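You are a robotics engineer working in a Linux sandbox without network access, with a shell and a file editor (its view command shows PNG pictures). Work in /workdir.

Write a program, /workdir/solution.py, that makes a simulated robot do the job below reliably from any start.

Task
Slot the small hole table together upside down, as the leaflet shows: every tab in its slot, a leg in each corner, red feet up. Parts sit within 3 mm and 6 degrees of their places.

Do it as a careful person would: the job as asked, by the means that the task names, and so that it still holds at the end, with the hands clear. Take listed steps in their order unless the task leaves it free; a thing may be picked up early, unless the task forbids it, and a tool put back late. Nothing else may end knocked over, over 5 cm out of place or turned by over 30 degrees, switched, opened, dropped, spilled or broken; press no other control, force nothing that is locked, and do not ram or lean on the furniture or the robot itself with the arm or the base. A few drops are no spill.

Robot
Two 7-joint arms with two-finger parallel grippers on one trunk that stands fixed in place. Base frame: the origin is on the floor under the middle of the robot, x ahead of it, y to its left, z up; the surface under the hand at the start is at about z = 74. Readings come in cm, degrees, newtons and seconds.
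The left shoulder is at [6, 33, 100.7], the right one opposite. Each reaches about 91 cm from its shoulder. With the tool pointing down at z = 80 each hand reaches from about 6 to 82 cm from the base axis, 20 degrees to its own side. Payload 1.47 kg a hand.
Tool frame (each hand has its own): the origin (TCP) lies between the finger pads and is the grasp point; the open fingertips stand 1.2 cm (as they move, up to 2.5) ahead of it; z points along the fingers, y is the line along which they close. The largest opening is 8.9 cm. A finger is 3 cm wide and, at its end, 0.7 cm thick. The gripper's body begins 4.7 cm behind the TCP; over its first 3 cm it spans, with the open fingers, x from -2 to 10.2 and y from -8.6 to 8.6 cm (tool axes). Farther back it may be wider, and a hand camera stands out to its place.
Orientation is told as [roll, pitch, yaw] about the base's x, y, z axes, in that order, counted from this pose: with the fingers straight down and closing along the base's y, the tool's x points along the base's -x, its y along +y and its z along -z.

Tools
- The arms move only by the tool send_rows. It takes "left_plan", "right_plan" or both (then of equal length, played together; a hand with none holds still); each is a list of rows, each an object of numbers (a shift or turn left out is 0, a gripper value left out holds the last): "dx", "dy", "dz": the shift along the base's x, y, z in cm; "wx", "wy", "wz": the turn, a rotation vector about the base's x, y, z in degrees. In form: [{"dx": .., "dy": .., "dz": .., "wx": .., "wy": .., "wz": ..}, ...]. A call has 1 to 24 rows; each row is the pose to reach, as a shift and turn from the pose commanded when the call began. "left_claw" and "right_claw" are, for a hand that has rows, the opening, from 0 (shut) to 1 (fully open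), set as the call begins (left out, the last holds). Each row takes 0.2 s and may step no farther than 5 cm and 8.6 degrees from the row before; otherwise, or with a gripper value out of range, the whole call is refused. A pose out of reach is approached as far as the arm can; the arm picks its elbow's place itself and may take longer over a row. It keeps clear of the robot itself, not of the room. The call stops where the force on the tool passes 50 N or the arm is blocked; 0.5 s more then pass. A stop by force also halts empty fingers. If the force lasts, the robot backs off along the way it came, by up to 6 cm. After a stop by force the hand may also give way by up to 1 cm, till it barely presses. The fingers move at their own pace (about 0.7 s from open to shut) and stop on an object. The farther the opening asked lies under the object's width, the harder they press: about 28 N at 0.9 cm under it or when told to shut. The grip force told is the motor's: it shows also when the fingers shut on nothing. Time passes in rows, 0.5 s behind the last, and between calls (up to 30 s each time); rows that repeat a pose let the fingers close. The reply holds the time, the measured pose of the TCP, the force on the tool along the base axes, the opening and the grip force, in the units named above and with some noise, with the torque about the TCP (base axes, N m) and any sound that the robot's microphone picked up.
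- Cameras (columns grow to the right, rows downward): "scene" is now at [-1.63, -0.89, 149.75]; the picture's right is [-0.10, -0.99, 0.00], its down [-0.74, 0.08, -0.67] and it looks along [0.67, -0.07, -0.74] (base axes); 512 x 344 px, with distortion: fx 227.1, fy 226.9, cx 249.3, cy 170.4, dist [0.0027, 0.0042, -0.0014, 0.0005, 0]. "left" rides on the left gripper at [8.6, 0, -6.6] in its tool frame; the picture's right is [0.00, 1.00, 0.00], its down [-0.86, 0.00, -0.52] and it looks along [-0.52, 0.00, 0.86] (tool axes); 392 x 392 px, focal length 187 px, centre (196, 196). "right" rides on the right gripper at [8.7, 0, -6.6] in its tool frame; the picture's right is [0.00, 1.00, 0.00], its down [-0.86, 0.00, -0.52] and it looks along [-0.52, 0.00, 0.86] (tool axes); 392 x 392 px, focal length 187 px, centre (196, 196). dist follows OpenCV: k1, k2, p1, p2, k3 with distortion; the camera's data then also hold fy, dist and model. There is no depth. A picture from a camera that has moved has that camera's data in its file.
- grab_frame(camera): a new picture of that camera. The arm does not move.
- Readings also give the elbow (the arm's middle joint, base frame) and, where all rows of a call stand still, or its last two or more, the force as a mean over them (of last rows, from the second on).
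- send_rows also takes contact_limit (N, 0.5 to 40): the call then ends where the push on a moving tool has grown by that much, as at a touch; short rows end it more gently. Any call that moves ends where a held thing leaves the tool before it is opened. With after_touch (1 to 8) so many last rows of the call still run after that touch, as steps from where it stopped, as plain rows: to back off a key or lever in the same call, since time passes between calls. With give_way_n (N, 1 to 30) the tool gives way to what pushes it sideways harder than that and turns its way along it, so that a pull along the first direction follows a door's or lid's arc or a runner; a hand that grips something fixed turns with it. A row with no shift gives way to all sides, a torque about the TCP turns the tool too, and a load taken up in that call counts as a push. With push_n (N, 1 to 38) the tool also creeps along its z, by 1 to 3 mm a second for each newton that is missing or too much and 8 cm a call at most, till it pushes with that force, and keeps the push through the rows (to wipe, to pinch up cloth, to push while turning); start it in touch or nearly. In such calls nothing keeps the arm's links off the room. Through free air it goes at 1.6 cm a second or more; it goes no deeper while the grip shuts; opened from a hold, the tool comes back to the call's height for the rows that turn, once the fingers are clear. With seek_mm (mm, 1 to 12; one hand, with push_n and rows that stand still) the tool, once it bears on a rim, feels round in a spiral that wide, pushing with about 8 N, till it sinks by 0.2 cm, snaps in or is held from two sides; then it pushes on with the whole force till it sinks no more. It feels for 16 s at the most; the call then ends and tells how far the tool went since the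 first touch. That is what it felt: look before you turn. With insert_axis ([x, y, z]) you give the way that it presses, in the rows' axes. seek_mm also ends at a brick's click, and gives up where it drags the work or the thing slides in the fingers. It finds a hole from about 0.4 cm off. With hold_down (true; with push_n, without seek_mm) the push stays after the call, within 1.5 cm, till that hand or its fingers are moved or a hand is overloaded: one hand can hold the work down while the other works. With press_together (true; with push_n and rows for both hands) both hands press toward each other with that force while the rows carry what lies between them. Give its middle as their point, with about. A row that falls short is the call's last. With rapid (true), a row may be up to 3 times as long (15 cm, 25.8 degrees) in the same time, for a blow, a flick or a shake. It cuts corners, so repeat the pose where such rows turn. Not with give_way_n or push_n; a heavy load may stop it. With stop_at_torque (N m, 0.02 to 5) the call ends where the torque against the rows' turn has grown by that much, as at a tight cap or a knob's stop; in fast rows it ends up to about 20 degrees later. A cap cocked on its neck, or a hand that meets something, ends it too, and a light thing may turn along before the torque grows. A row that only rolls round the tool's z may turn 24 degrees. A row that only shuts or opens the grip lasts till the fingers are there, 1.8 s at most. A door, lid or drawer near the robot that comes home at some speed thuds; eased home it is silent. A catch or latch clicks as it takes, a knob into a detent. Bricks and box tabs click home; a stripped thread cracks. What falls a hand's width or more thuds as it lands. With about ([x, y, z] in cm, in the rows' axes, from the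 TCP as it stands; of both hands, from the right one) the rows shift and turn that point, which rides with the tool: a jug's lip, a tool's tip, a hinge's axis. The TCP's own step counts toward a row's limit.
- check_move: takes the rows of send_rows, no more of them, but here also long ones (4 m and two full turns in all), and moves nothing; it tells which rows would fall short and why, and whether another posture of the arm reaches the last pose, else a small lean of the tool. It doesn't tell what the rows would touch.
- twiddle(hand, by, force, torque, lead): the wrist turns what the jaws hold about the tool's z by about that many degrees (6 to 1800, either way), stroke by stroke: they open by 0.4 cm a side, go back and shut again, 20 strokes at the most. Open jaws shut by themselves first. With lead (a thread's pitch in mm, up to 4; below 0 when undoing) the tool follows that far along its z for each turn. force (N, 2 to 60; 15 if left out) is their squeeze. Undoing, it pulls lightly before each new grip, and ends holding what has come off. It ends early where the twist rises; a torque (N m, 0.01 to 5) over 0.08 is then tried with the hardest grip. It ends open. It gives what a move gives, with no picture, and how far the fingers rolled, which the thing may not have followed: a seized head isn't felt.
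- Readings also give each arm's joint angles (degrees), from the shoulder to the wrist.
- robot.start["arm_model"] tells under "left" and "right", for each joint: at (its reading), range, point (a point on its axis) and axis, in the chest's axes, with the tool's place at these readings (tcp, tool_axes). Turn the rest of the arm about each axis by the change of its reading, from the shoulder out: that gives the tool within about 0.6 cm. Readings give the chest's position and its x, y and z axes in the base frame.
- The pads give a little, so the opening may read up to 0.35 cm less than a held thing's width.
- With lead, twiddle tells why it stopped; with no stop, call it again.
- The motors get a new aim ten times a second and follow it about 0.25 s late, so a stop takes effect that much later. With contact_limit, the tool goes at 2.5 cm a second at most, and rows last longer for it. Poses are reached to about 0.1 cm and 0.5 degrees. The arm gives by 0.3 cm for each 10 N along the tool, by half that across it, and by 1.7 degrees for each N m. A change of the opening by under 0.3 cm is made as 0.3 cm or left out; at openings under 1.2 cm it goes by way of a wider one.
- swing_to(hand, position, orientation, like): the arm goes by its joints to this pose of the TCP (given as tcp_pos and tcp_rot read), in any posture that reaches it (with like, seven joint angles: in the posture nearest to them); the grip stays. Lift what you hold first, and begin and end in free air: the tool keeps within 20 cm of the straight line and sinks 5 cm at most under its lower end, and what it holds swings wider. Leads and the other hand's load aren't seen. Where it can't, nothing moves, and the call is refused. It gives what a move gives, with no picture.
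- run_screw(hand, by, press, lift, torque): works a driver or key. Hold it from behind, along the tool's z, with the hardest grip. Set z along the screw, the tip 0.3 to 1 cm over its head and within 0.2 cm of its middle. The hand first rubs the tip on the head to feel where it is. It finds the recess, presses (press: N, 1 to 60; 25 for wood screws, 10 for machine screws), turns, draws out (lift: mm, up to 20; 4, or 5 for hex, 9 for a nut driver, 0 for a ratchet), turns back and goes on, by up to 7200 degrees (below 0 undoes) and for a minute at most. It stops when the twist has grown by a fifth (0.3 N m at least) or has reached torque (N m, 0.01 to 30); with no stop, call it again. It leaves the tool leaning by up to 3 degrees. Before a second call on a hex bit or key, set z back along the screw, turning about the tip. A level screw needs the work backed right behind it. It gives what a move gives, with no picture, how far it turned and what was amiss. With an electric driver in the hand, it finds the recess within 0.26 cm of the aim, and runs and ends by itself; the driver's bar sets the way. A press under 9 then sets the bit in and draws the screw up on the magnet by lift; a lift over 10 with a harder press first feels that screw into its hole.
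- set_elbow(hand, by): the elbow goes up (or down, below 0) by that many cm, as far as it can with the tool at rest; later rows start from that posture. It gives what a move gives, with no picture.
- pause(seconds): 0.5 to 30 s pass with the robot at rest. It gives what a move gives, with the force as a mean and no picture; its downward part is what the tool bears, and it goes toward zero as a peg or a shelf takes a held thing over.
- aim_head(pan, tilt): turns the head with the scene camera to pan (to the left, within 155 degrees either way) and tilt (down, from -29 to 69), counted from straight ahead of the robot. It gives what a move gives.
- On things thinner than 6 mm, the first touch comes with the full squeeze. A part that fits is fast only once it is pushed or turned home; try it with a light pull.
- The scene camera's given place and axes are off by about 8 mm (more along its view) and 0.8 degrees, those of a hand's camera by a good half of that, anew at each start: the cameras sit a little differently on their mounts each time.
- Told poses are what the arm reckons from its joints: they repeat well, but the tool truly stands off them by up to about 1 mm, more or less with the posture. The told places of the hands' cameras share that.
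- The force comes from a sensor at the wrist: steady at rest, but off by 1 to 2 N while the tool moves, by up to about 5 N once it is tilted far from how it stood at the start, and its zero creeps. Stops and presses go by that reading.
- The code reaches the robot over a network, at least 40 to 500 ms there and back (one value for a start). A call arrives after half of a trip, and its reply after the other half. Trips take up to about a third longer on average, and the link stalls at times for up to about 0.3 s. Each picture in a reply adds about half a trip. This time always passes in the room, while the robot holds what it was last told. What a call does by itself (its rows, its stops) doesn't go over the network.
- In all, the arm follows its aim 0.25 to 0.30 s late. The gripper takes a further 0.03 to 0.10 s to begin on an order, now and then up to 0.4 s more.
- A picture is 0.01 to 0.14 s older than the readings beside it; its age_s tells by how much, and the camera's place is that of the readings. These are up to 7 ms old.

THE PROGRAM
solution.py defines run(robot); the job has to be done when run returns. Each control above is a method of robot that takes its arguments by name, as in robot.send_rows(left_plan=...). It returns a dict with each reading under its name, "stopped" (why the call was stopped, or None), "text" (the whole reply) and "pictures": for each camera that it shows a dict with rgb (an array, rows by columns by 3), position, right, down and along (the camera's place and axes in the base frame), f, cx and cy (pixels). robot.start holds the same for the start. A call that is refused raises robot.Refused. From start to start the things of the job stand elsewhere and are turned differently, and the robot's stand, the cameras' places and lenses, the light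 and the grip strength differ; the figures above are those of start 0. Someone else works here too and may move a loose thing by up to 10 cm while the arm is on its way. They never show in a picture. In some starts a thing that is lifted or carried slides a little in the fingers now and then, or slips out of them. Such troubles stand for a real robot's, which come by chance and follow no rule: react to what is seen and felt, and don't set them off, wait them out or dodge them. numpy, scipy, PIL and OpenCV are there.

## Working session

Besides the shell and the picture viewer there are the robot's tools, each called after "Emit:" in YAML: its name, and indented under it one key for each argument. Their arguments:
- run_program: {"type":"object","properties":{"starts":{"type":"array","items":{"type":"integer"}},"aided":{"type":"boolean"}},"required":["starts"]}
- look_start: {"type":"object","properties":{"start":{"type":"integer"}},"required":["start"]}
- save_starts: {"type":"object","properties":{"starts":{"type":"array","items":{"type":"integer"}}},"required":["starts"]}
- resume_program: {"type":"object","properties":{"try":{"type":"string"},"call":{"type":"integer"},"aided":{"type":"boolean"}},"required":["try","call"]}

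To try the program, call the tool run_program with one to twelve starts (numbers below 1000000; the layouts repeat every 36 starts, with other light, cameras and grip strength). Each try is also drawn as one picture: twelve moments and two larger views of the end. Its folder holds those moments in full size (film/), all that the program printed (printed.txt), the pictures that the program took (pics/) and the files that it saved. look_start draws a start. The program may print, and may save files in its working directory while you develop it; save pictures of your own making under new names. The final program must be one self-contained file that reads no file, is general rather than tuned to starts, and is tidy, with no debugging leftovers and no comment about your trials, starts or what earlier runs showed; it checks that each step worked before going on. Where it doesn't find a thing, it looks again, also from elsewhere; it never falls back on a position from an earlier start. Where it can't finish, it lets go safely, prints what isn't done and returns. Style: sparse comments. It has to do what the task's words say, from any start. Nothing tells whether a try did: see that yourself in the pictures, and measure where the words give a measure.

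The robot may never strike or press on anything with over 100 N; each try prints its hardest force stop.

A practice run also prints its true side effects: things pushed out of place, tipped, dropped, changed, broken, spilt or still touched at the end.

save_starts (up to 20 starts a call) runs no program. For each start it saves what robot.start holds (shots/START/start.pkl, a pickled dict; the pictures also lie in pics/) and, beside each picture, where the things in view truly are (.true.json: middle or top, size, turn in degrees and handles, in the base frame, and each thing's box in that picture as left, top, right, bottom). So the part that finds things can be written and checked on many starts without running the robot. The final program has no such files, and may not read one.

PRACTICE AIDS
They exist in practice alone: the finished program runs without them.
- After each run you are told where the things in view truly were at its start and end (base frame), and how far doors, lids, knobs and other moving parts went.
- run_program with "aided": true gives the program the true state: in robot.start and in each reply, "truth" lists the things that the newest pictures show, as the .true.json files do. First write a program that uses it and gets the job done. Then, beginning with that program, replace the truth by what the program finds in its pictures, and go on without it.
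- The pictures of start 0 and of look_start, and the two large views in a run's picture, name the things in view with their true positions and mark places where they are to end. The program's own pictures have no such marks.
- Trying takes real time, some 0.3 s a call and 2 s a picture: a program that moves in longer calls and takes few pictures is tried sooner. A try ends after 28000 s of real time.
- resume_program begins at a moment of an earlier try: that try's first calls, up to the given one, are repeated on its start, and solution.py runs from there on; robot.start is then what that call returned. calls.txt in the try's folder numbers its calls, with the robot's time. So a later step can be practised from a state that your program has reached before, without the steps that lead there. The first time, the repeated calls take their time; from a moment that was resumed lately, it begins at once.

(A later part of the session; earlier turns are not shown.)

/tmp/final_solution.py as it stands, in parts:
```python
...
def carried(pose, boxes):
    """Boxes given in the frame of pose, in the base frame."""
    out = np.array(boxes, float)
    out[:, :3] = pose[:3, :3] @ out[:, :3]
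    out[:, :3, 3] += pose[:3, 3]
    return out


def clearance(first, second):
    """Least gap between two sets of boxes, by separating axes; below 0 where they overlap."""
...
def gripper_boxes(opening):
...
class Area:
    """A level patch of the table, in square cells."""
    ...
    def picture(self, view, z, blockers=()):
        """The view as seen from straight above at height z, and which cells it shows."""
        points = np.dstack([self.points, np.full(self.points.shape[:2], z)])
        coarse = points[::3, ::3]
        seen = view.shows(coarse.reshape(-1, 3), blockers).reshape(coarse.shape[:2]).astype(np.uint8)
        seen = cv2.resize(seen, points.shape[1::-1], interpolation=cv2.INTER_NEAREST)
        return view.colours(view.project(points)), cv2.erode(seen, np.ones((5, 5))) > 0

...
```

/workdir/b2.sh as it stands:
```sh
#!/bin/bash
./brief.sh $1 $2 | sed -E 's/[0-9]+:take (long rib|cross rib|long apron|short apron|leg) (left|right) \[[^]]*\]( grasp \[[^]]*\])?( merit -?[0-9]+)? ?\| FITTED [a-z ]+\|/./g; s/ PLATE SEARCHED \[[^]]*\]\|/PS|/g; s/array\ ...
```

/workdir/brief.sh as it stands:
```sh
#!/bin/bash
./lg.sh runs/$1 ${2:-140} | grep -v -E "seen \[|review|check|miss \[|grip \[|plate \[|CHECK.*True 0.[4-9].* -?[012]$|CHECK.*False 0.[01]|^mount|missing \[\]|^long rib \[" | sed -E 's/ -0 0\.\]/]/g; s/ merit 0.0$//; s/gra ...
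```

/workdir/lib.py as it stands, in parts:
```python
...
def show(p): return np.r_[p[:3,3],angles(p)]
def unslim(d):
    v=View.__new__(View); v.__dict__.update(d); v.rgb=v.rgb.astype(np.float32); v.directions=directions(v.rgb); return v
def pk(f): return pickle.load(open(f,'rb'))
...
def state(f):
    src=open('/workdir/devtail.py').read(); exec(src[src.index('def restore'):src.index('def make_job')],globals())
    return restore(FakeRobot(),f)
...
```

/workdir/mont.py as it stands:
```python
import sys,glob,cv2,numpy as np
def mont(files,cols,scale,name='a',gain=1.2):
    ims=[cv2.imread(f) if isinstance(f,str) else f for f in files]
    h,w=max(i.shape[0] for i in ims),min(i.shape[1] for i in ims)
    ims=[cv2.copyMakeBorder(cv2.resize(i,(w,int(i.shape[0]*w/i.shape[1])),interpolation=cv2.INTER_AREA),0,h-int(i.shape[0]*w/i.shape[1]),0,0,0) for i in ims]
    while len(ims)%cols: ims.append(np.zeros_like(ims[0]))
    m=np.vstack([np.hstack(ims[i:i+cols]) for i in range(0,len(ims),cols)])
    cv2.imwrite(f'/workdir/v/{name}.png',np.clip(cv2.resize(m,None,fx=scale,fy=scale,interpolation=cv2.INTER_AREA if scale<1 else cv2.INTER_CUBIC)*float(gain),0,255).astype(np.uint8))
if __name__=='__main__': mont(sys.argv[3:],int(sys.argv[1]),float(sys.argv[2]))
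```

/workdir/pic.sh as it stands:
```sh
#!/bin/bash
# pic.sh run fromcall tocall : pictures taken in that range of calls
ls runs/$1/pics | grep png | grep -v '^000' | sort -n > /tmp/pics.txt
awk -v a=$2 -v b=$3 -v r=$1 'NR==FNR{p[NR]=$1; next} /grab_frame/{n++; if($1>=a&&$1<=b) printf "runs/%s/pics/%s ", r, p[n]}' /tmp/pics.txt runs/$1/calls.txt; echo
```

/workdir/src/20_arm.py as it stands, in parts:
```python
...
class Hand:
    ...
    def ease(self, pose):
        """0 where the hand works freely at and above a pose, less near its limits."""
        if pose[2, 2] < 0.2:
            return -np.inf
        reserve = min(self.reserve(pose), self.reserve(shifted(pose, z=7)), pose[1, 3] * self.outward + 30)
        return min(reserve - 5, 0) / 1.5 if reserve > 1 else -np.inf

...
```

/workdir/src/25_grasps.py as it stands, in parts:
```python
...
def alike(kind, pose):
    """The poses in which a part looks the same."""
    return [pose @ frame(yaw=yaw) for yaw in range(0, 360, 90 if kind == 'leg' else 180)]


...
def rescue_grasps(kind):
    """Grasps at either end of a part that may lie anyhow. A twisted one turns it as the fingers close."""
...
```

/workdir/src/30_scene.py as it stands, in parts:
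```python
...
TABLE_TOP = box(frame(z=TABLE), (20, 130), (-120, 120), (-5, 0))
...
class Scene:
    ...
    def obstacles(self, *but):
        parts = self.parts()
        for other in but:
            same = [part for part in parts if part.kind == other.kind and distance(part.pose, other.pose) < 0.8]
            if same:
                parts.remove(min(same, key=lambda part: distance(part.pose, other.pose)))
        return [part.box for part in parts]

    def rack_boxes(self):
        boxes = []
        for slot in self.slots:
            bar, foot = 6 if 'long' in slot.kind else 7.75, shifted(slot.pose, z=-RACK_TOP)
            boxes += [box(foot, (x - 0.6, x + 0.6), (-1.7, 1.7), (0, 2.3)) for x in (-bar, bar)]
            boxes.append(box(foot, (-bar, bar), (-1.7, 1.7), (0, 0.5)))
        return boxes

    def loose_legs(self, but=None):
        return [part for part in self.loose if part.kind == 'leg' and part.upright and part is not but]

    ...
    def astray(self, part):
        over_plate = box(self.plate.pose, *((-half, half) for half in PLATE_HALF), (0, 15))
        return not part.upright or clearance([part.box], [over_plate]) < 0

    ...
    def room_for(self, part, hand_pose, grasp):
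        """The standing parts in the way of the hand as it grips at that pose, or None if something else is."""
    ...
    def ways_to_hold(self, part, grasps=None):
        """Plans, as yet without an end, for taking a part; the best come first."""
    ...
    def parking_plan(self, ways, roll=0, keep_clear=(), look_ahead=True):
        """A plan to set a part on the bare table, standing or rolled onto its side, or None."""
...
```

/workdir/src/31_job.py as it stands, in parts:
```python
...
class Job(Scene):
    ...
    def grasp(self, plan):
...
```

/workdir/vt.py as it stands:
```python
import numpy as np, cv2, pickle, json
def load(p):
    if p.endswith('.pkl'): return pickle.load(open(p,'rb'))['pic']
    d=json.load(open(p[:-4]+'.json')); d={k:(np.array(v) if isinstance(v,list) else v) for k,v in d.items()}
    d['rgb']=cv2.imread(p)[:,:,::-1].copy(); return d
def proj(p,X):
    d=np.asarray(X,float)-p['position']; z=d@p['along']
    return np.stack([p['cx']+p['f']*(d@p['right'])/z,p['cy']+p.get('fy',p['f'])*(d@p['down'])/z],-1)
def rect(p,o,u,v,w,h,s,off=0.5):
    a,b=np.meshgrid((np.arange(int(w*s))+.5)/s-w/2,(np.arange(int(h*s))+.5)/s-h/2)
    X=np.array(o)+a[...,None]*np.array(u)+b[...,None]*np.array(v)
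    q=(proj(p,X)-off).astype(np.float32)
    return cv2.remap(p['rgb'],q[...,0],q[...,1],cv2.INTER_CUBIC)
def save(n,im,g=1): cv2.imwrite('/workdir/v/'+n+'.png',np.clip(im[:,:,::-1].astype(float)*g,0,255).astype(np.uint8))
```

```bash
cd /workdir; for s in 2019 2026 2025 2021 2018; do echo -n "$s: "; ./b2.sh 045_start$s | cut -c1-3600; echo; done
```

```text
2019: ...158:park at [51 -42 85 90]|take leg right [59 -29 84 136] |......408:take leg right [41 -29 85 102] |TROUBLE a leg slipped out of the fingers| CHECK long apron True 0 8| CHECK leg False -0 0| FOUND ('leg', [68, -18, 76 , -88 , 0 , -90.])|432:RESCUE leg [68 -18 76 -88 0 -90.]|SHOVE right [62 -15 77 -178] [63 -25 77 -178]| shoved [62 -15 77 -177 0 -0] T [0 -0 -0] w 0 stopped in row 6 (right hand): the force on the tool changed by as m|451:RESCUE leg [68 -19 76 -89 -1 -89]|SHOVE right [63 -15 78 -179] [63 -26 78 -179]| shoved [63 -16 79 -179 0 -0] T [0 -0 0] w 0 stopped in row 6 (right hand): the force on the tool changed by as m|469:RESCUE leg [68 -19 76 -90 -1 -89]|SHOVE right [63 -14 77 179 25 0.] [63 -25 77 179 25 0.]| shoved [63 -15 77 -179 25 -0] T [0 0 0] w 0 stopped in row 6 (right hand): the force on the tool changed by as much|488:RESCUE leg [68 -19 76 -90 -1 -89]|SHOVE right [63 -15 79 179 25 0.] [63 -26 79 179 25 0.]| shoved [63 -17 79 180 25 -0] T [0 -0 0] w 0 stopped in row 6 (right hand): the force on the tool changed by as muc|506:RESCUE leg [68 -19 76 -90 -2 -89]|SHOVE right [65 -23 77 179] [65 -21 77 -169]| shoved [65 -21 77 -169 0 -0] T [-0 -0 0] w 0 |524:RESCUE leg [68 -17 76 -82 -0 -89]|SHOVE right [62 -13 77 -172 25 0.] [64 -29 77 -172 25 0.]| shoved [62 -16 77 -172 25 -1.] T [-0 0 -0] w 0 stopped in row 8 (right hand): the force on the tool changed by as | FOUND ('leg', [68, -19, 75, -90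, -2, -89])|542:RESCUE leg [68 -19 75 -90 -2 -89]|SHOVE right [57 -22 77 -179] [57 -19 77 164]| shoved [57 -20 77 167 0 -0] T [0 -0 0] w 0 stopped in row 7 (right hand): the force on the tool changed by as much as| FOUND ('leg', [68 , -18 , 76, -96 , -1, -88])|560:RESCUE leg [68 -18 76 -96 -1 -88]|SHOVE right [63 -14 77 -96] [62 -29 77 -96]| shoved [63 -15 77 -96 0 0] T [0 -0 -0] w 0 stopped in row 7 (right hand): the force on the tool changed by as muc| FOUND ('leg', [68, -19, 75, 141, 90 , 141])|579:RESCUE leg [68 -19 75 141 90 141]|SHOVE right [63 -15 77 90] [63 -25 77 90]| shoved [63 -15 77 90 -0 -0] T [0 -0 -0] w 0 stopped in row 5 (right hand): the force on the tool changed by as much|598:RESCUE leg [68 -19 75 -89 88 -89]|SHOVE right [57 -15 77 -179] [57 -17 77 -171]| shoved [57 -15 77 -174 0 -0] T [0 -0 0] w 0 stopped in row 4 (right hand): the force on the tool changed by as m|616:RESCUE leg [68 -19 76 -65 88 -65]|SHOVE right [66 -15 77 -179] [65 -19 77 159]| shoved [65 -15 77 175 0 -0] T [-0 -0 0] w 0 stopped in row 5 (right hand): the force on the tool changed by as m|634:RESCUE leg [68 -19 76 -70 87 -70]|SHOVE right [63 -23 77 -179] [63 -21 77 -179]| shoved [63 -21 77 -179 -0 0] T [0 -0 0] w 0 |652:RESCUE leg [68 -17 76 -79 88 -80]|SHOVE right [63 -14 78 -179] [63 -29 78 -179]| shoved [63 -16 79 -179 0 -0] T [0 0 0.] w 0 stopped in row 8 (right hand): the force on the tool changed by as much | FOUND ('leg', [68, -19, 75, 88, 90 , 87])|671:RESCUE leg [68 -19 75 88 90 87]|SHOVE right [63 -15 78 -89] [63 -25 78 -89]| shoved [63 -16 79 -88 0 0] T [0 0 0.] w 0 stopped in row 5 (right hand): the force on the tool changed by as much a|690:RESCUE leg [68 -19 76 -80 88 -81]|SHOVE right [60 -23 77 -179] [60 -21 77 169]| shoved [60 -21 77 169 0 0.] T [0 0 0] w 0 |709:RESCUE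 leg [69 -18 76 -97 87 -91]|SHOVE right [64 -13 77 174 25 0.] [62 -29 77 174 25 0.]| shoved [63 -15 77 174 25 -0] T [0 0 0] w 0 stopped in row 7 (
right hand): the force on the tool changed by as much | FOUND ('leg', [68, -19, 75, -89, -0 , -90.])|727:RESCUE leg [68 -19 75 -89 -0 -90.]|SHOVE right [63 -15 78 90] [63 -25 78 90]| shoved [63 -15 79 90 -0 -0] T [0 -0 0] w 0 stopped in row 5 (right hand): the force on the tool changed by as mu|746:RESCUE leg [68 -19 76 -90 -1 -89]|SHOVE right [63 -14 77 -90 25 0.] [63 -25 77 -90 25 0.]| shoved [63 -15 78 -89 25 0.] T [-0 0 0] w 0 stopped in row 5 (right hand): the force on the tool changed by as much |764:RESCUE leg [68 -19 76 -90 -1 -89]|SHOVE right [66 -15 78 179] [66 -17 78 169]| shoved [66 -16 79 175 0 -0] T [0 0 0] w 0 stopped in row 4 (right hand): the force on the tool changed by as much as|782:RESCUE leg [68 -19 75 -90 -2 -89]|SHOVE right [68 -15 78 179] [68 -17 78 171]| shoved [68 -16 79 172 0 -0] T [0 0 0.] w 0 stopped in row 5 (right hand): the force on the tool changed by as much a|801:RESCUE leg [68 -19 76 -90 -1 -90]|SHOVE right [60 -15 77 179] [60 -17 77 -169]| shoved [60 -15 77 -173 0 -0] T [0 -0 0.] w 0 stopped in row 5 (right hand): the force on the tool changed by as much|819:RESCUE leg [68 -19 76 -90 -1 -89]|SHOVE right [63 -22 78 179] [63 -20 78 179]| shoved [63 -20 79 179 -0 0.] T [0 -0 0] w 0 |837:RESCUE leg [68 -17 75 -89 0 -90]|SHOVE right [63 -13 77 -179] [63 -29 77 -179]| shoved [63 -15 76 -179 0 -0] T [-0 0 0.] w 0 stopped in row 7 (right hand): the force on the tool changed by as much |GAVE UP a leg slipped out of the fingers|

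2026: .85:drag to [61 6 74 89]|park at [49 -29 85 135]|take leg right [52 1 84 -165] |103:drag to [61 6 74 89]|park at [49 38 85 135]|take leg left [53 10 84 96] |121:drag to [61 6 74 89]|take long rib left [62 2 79 89] | dragged [57 6 78 89 25 -0] T [-0 -0 -0] w 0 |PS|..227:take cross rib right [66 -13 79 179] |TROUBLE a cross rib slipped out of the fingers| FOUND ('cross rib', [65, -7, 74 , 179, 0, 85])|253:RESCUE cross rib [65 -7 74 179 0 85]|park at [47 -19 85 135]|take leg left [48 -10 84 74] |PS|283:RESCUE cross rib [65 -7 74 179 -0 87]|SHOVE right [76 -9 77 179 25 0.] [60 -9 77 179 25 0.]| shoved [72 -9 77 179 25 -0] T [0 -0 0] w 0 stopped in row 10 (right hand): the force on the tool changed by as m|PS| FOUND ('cross rib', [63, -7, 74, 179, 0 , 90.])|301:RESCUE cross rib [63 -7 74 179 0 90.]|SHOVE right [73 -9 77 179 25 0.] [58 -9 77 179 25 0.]| shoved [68 -9 77 179 25 -0] T [0 -0 0] w 0 stopped in row 12 (right hand): the force on the tool changed by as m|PS|319:RESCUE cross rib [63 -7 74 179 -0 87]|SHOVE right [74 -9 77 -90 25 0.] [63 -9 77 -90 25 0.]| shoved [72 -9 77 -90 25 0] T [-0 -0 0] w 0 stopped in row 6 (right hand): the force on the tool changed by as mu|PS| FOUND ('cross rib', [62, -7, 74, -179, -0 , 90.])|337:RESCUE cross rib [62 -7 74 -179 -0 90.]|SHOVE right [73 -9 77 -89 25 0.] [63 -9 77 -89 25 0.]| shoved [72 -9 77 -89 25 1.] T [-0 -0 0] w 0 stopped in row 5 (right hand): the force on the tool changed by as muc|PS|355:RESCUE cross rib [62 -7 74 179 -0 88]|SHOVE right [73 -10 77 179 25 0.] [57 -10 77 179 25 0.]| shoved [72 -10 77 179 25 -0] T [0 -0 0] w 0 stopped in row 4 (right hand): the force on the tool changed by as m|PS|373:RESCUE cross rib [63 -7 74 -179 -0 88]|SHOVE right [52 -10 76 -89] [54 -10 76 -89]| shoved [54 -10 76 -90 -0 -0] T [0 -0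 0] w 0 |390:RESCUE cross rib [64 -7 74 179 -0 88]|SHOVE right [74 -10 77 179 25 0.] [59 -10 77 179 25 0.]| shoved [71 -10 77 179 25 -0] T [0 -0 0] w 0 stopped in row 8 (right hand): the force on the tool changed by as muc|PS|408:RESCUE cross rib [63 -7 74 179 -0 88]|SHOVE left [53 -10 77 89 25 0.] [56 -10 77 89 25 0.]| shoved [56 -10 76 89 25 -0] T [0 -0 0] w 0 |428:RESCUE cross rib [66 -7 74 179 -1 87]|SHOVE right [76 -9 77 179 25 0.] [61 -9 77 179 25 0.]| shoved [66 -9 77 179 25 -0] T [0 -0 0] w 0 stopped in row 21 (right hand): the force on the tool changed by as m| FOUND ('cross rib', [63, -7, 74, -0, -0 , -90.])|449:RESCUE cross rib [63 -7 74 -0 -0 -90.]|SHOVE right [52 -9 76 179] [58 -9 76 179]| shoved [58 -9 76 -179 0 0.] T [0 -0 0] w 0 |467:RESCUE cross rib [69 -7 74 0 -0 -89]|SHOVE right [58 -9 76 -89] [60 -9 76 -89]| shoved [60 -9 76 -90 -0 -0] T [-0 -0 0] w 0 |487:RESCUE cross rib [70 -7 74 -0 0 -88]|drag to [58 7 74 89]|take long rib left [57 5 79 89] | dragged [54 7 78 89 25 -0] T [0 -0 -0] w 0 |529:RESCUE cross rib [70 -7 74 -0 -0 -89]|SHOVE right [60 -9 77 -90 25 0.] [63 -9 77 -90 25 0.]| shoved [60 -9 76 -90 25 -0] T [-0 0 0.] w 0 stopped in row 5 (right hand): the force on the tool changed by as much|549:RESCUE cross rib [71 -7 74 -2 0 -88]|SHOVE right [71 -5 77 177 25 0.] [71 -7 77 177 25 0.]| shoved [71 -7 76 177 24 -0] T [0 -0 0.] w 0 | FOUND ('cross rib', [70 , -7, 74, -174, -0 , 90.])|571:RESCUE cross rib [70 -7 74 -174 -0 90.]|SHOVE right [61 -7 76 -174] [61 -9 76 -170]| shoved [61 -9 76 -170 -0 0.] T [-0 -0 0] w 0 |PS|590:RESCUE cross rib [69 -8 74 -169 -0 87]|hand over at [44 0 86 0 0 -45.]|take cross rib right [69 -8 74 10 0 -87] grasp [6 -2 -2 165 -0 -90.] merit -11|TROUBLE a cr
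oss rib slipped out of the fingers|PS| FOUND ('cross rib', [63, -6 , 74, -3, 0 , -90.])|616:RESCUE cross rib [63 -6 74 -3 0 -90.]|SHOVE right [74 -9 77 -93 25 0.] [58 -8 77 -93 25 0.]| shoved [58 -8 76 -93 25 0] T [0 0 0] w 0 | PLATE SEARCHED None|646:RESCUE cross rib [49 -5 74 -4 0 -89]|hand over at [52 0 86 -135 0 -45.]|take cross rib left [49 -5 74 -4 0 -89] grasp [-3 -2 -2 180 -0 -90.] merit -5|take cross rib right [52 0 86 -134 -0 -44] grasp [3 0 -0 0 15 0.] merit 0| UNWIND left [-143 -26 88 85 -153 -94 147]|673:park at [81 -31 79 180]|...802:take short apron right [66 -16 79 179] |PS| FITTED short apron|842:park at [59 -37 85 90]|take leg right [63 -31 84 80] |859:take short apron right [66 -23 79 -179] merit -0| SWING to [59 18 87 178 24 0.] joints [175 -79 -88 83 -104 88 79] from [60 9 87 179 25 -0] T [0 -| FITTED short apron|..967:take leg left [47 -19 84 134] |PS| FITTED leg|.1030:DONE|

2025: .85:drag to [63 17 74 89]|park at [55 47 85 135]|take leg left [57 22 84 134] |100:drag to [63 17 74 89]|park at [55 -6 85 45]|take leg left [56 -0 84 112] |117:drag to [63 17 74 89]|take long rib left [68 14 79 89] | dragged [58 17 78 89 25 -0] T [-0 -0 -0] w 0 |146:take long rib left [72 35 79 -179] | RETRY| FITTED long rib|208:take cross rib right [72 -10 79 -179] |TROUBLE a cross rib slipped out of the fingers| FOUND ('cross rib', [71, -10, 79, 0, 0 , 0.])|.273:take cross rib right [71 -10 79 -179 -0 -0.] |TROUBLE a cross rib slipped out of the fingers| FOUND ('cross rib', [71, -10, 79, -0, -0 , 0.])|300:take cross rib right [71 -10 79 179 0 -0.] | SWING to [62 10 88 179 25 0.] joints [175 -79 -88 78 -103 87 74] from [63 8 88 179 25 -0] T [-0 -| STAGES 57 [175 -78 -87 78 -103 87 74] [27 38 26 59 -36 70 54] [11, 25, 36, 44, 59]| STAGES 42 [136 -44 -40 70 -96 93 67] [27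 38 26 59 -36 70 54] [60, 57, 52, 45, 37]| FITTED cross rib|...466:park at [53 -16 85 180]|take leg right [65 -20 84 128] |..554:take leg left [55 -6 84 44] |TROUBLE a leg slipped out of the fingers| CHECK short apron True 0 9| FOUND ('leg', [55, -4, 84, 50, -0 , 0.])|577:STRAIGHTEN short apron 2|599:take leg left [53 -16 85 180] |TROUBLE a leg slipped out of the fingers| FOUND ('leg', [51, -26, 76, 172 , -0 , -90.])|622:RESCUE leg [51 -26 76 172 -0 -90.]|park at [53 -18 85 90]|take leg right [51 -26 76 -106 90 -9] grasp [-0 0 -3 0 -45 0.] merit -0| SWING to [53 -19 86 90 -44 0.] joints [174 -19 -165 108 -171 -34 156] from [52 -21 86 -155 21 -4] T [| STAGES 101 [170 -14 -157 81 -176 -66 165] [-34 -0 30 108 46 79 74] [18, 22, 27, 34, 47]| STAGES 83 [140 -8 -133 86 -126 -39 144] [-34 -0 30 108 46 79 74] [50, 53, 56, 63, 65]| STAGES 70 [124 -1 -124 91 -84 -15 133.] [-34 -0 30 108 46 79 74] [65, 66, 44, 43, 42]|.681:take leg left [53 -18 85 90] | SWING to [53 -18 90 90 15 0.] joints [175 -73 -91 77 -69 78 -17] from [54 -13 90 90 15 -0] T [0 0 0] w| FITTED leg|.753: CHECK long apron True 0 -9|764:STRAIGHTEN long apron 12|PS|785:DONE| UNWIND left [37 25 -91 85 -154 -93 148.]|

2021: ...160:park at [44 -27 85 90]|take leg right [64 -28 85 151] |..259:take long apron left [61 29 79 180] |TROUBLE a long apron slipped out of the fingers| FOUND ('long apron', [62, 29, 79, -179, 0 , -0.])|285:take long apron left [62 29 79 -179 0 -0.] | UNWIND left [93 -26 -88 85 153 -94 -157]| FITTED long apron|.365:park at [42 -37 85 90]|take leg right [54 -29 85 154] |381:park at [44 -19 85 90]|take leg left [48 -14 84 92] |.....567:DONE|

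2018: .........388:take leg left [38 3 84 105] |PS| FITTED leg|PS|.452:take leg left [38 -8 84 48] |PS|PS| FITTED leg|PS|484:PS| CHECK long apron True 0 -9|495:STRAIGHTEN long apron 8|PS|517:DONE|
```

```bash
cd /workdir && python3 mont.py 4 1 $(./pic.sh 045_start2019 432 451 | cut -d' ' -f1-4) $(./pic.sh 045_start2026 283 301 | cut -d' ' -f1-4); sed -n '/== call 283/,/== call 373/p' runs/045_start2026/log.txt | grep -E "down|shoved|RESCUE|plate " | cut -c1-150
```

```text
RESCUE cross rib [ 65.78  -7.29  74.42 179.84  -0.76  87.65]
   down [ 75.99  -9.79  76.84 179.8   25.    -0.2 ] F [-1.3 -0.6  0.9] T [ 0.07 -0.15  0.03] w 0.0 stopped in row 10 (right hand): the force on the to
   shoved [ 72.18  -9.87  77.24 179.7   25.4   -0.3 ] F [ 0.  -0.9  3.7] T [ 0.12 -0.19  0.05] w 0.0 stopped in row 10 (right hand): the force on the 
   plate [62.67  5.59 74.68 89.94] 0.63 1623
RESCUE cross rib [ 63.44  -7.21  74.28 179.98   0.    90.  ]
   down [ 73.72  -9.7   76.87 179.9   24.8    0.  ] F [-1.5 -0.7  0.9] T [ 0.09 -0.16  0.04] w 0.0 stopped in row 11 (right hand): the force on the to
   shoved [ 68.54  -9.65  77.23 179.8   25.6   -0.2 ] F [-2.6 -0.9  5.4] T [ 0.13 -0.09  0.03] w 0.0 stopped in row 12 (right hand): the force on the 
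   plate [62.66  5.56 74.59 89.97] 0.56 1558
RESCUE cross rib [ 63.85  -7.26  74.39 179.65  -0.57  87.94]
   down [ 74.45  -9.47  77.01 -90.2   24.9    0.1 ] F [ 0.  -0.5  1.3] T [0.03 0.01 0.02] w 0.0 stopped in row 10 (right hand): the force on the tool 
   shoved [ 72.96  -9.68  77.15 -90.1   25.1    0.6 ] F [ 2.2 -0.5  1. ] T [-0.01 -0.03  0.03] w 0.0 stopped in row 6 (right hand): the force on the t
   plate [62.62  5.56 74.62 90.01] 0.62 1712
RESCUE cross rib [  62.95   -7.46   74.23 -179.58   -0.     90.  ]
   down [ 73.57  -9.49  77.   -89.8   24.6   -0.1 ] F [-0.1 -0.4  1.2] T [0.   0.03 0.02] w 0.0 stopped in row 11 (right hand): the force on the tool 
   shoved [ 72.93  -9.93  77.28 -89.8   25.2    1.  ] F [ 1.2 -0.3  0.7] T [-0.01 -0.02  0.03] w 0.0 stopped in row 5 (right hand): the force on the t
   plate [62.6   5.49 74.56 89.94] 0.65 1783
RESCUE cross rib [ 62.97  -7.59  74.32 179.85  -0.15  88.37]
   down [ 73.19 -10.17  76.9  179.9   25.    -0.1 ] F [-1.4 -0.7  0.9] T [ 0.09 -0.16  0.05] w 0.0 stopped in row 10 (right hand): the force on the to
   shoved [ 72.31 -10.18  77.29 179.7   25.4   -0.1 ] F [-1.7 -0.5  0.8] T [ 0.07 -0.15  0.03] w 0.0 stopped in row 4 (right hand): the force on the t
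   plate [62.6   5.56 74.6  90.03] 0.61 1672
```

View /workdir/v/a.png

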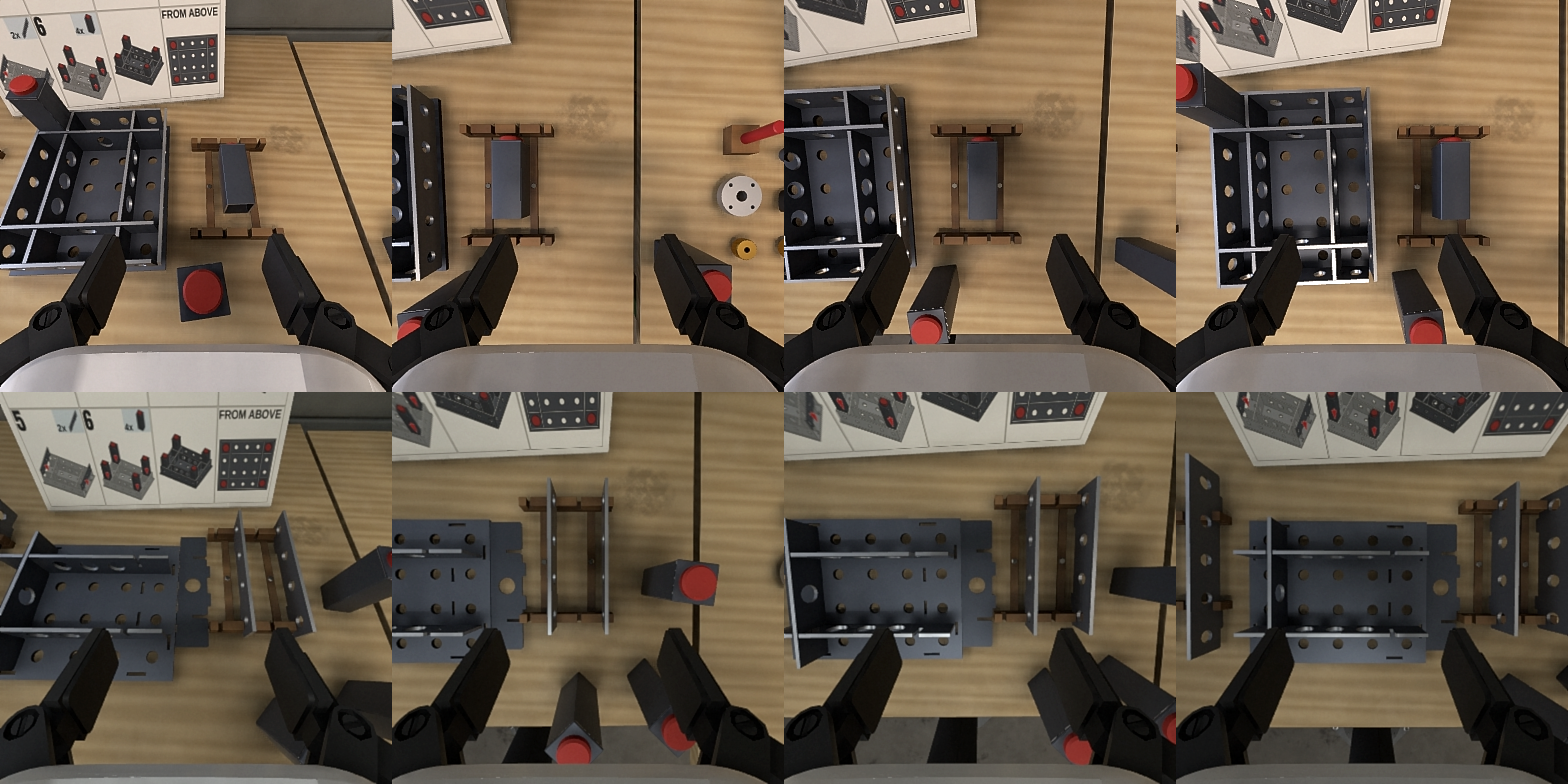

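```bash
cd /workdir && cat > t28.py <<'EOF'
from lib import *
J=state('runs/045_start2019/state0432.pkl')
part=[p for p in J.loose if J.astray(p)][0]
print(show(part.pose),[show(l.pose)[:4] for l in J.loose_legs()])
ways=J.ways_to_hold(part,rescue_grasps('leg'))
print(len(ways))
for w in ways[:12]: print(w.hand.side,round(w.merit,1),show(w.start@w.grasp.pose),show(w.grasp.pose),w.grasp.opening,len(w.blocking))
for pose,g in itertools.product(alike('leg',part.pose),rescue_grasps('leg')):
    at=pose@g.pose
    if at[2,2]>.4 and np.allclose(g.pose,g.hold) and g.opening==6:
        gr=carried(at,gripper_boxes(g.opening))
        print(show(at).round(1),[round(h.ease(at),1) for h in J.hands],'table %.1f rack %.1f parts %.1f'%(clearance(gr,[TABLE_TOP]),clearance(gr,J.rack_boxes()),clearance(gr,J.obstacles(part))),J.room_for(part,at,g) is not None)
for roll in (0,90):
    t=time.time(); p=J.parking_plan(ways,roll); print(roll,p and (p.merit,show(p.end)),time.time()-t)
EOF
python3 t28.py
```

```text
[ 68.48 -18.63  76.   -88.     0.   -90.  ] [array([ 47.3 , -13.42,  84.94,   6.83]), array([ 51.75, -42.08,  85.  ,  90.  ])]
0
[ 65.5 -18.7  76.9   2.   30.    0. ] [-inf, -inf] table 0.5 rack -0.0 parts 3.3 False
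[ 67.1 -18.7  76.9   2.   30.    0. ] [-inf, -inf] table 0.5 rack -0.0 parts 3.3 False
[ 65.5 -18.7  76.9   2.   45.    0. ] [-inf, -inf] table 0.5 rack -0.0 parts 3.3 False
[ 67.1 -18.7  76.9   2.   45.    0. ] [-inf, -inf] table 0.5 rack -0.0 parts 3.3 False
[ 65.5 -18.7  76.9   2.   60.    0. ] [-inf, -inf] table 0.6 rack 0.1 parts 2.7 False
[ 67.1 -18.7  76.9   2.   60.    0. ] [-inf, -inf] table 0.6 rack -0.0 parts 2.7 False
[  60.5  -18.9   76.9 -178.    30.    -0. ] [np.float64(-0.1), 0.0] table 0.5 rack -0.0 parts 0.5 False
[  58.9  -19.    76.9 -178.    30.    -0. ] [0.0, 0.0] table 0.5 rack -0.0 parts -0.8 False
[  60.5  -18.9   76.9 -178.    45.    -0. ] [0.0, 0.0] table 0.5 rack -0.0 parts -2.7 False
[  58.9  -19.    76.9 -178.    45.    -0. ] [0.0, 0.0] table 0.5 rack -0.0 parts -2.7 False
[  60.5  -18.9   76.9 -178.    60.    -0. ] [0.0, 0.0] table 0.6 rack 0.1 parts -2.7 False
[  58.9  -19.    76.9 -178.    60.    -0. ] [0.0, 0.0] table 0.6 rack 0.1 parts -2.7 False
[  65.5  -18.7   76.9 -178.   -65.    -0. ] [-inf, -inf] table -4.4 rack 0.2 parts 2.7 False
[  67.1  -18.7   76.9 -178.   -65.    -0. ] [-inf, -inf] table -4.4 rack -0.1 parts 2.7 False
[  65.5  -18.7   76.9 -178.   -40.    -0. ] [-inf, -inf] table -0.1 rack -0.1 parts 3.3 False
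[  67.1  -18.7   76.9 -178.   -40.    -0. ] [-inf, -inf] table -0.1 rack -0.1 parts 3.3 False
[  65.5  -18.7   76.9 -178.   -15.    -0. ] [-inf, np.float64(-0.6)] table 0.6 rack 0.1 parts 3.3 False
[  67.1  -18.7   76.9 -178.   -15.    -0. ] [-inf, np.float64(-1.6)] table 0.6 rack 0.1 parts 3.3 False
[ 60.5 -18.9  76.9   2.  -65.    0. ] [np.float64(-2.1), -inf] table -4.4 rack -1.1 parts -2.7 False
[ 58.9 -19.   76.9   2.  -65.    0. ] [np.float64(-1.8), -inf] table -4.4 rack 0.2 parts -2.7 False
[ 60.5 -18.9  76.9   2.  -40.    0. ] [-inf, -inf] table -0.1 rack -0.1 parts -1.4 False
[ 58.9 -19.   76.9   2.  -40.    0. ] [-inf, -inf] table -0.1 rack -0.1 parts -2.6 False
[ 60.5 -18.9  76.9   2.  -15.    0. ] [-inf, -inf] table 0.6 rack 0.1 parts -0.5 False
[ 58.9 -19.   76.9   2.  -15.    0. ] [-inf, -inf] table 0.6 rack 0.1 parts -0.6 False
0 None 6.67572021484375e-06
90 None 2.86102294921875e-06
```

```bash
cd /workdir && cat > t29.py <<'EOF'
from lib import *
d=pk('runs/042_start1029/final.pkl'); S=pk('runs/042_start1029/state0047.pkl')
views=[unslim(v) for v in d['views']]
rows=[]
for yc in (37.5,-8.5):
    A=Area((52,72),(yc-9,yc+9),0.05); ims=[]
    vs=sorted(views,key=lambda v:abs(v.pose[1,3]-yc))[:1]
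    for z in (74.0,74.5,76.3):
        im,_=A.picture(vs[0],z); im=np.clip(im*1.3,0,255).astype(np.uint8)
        for k in range(0,400,20): im[176:184,k]=(255,255,255)
        for k in range(0,360,20): im[k,196:204]=(255,255,255)
        ims.append(im)
    print(vs[0].pose[:3,3]); rows.append(np.hstack(ims))
save('v/a.png',np.vstack(rows)) if False else cv2.imwrite('v/a.png',np.vstack(rows)[...,::-1])
EOF
python3 t29.py
```

```text
[ 61.8   23.68 101.78]
[ 61.82   1.68 101.69]
```

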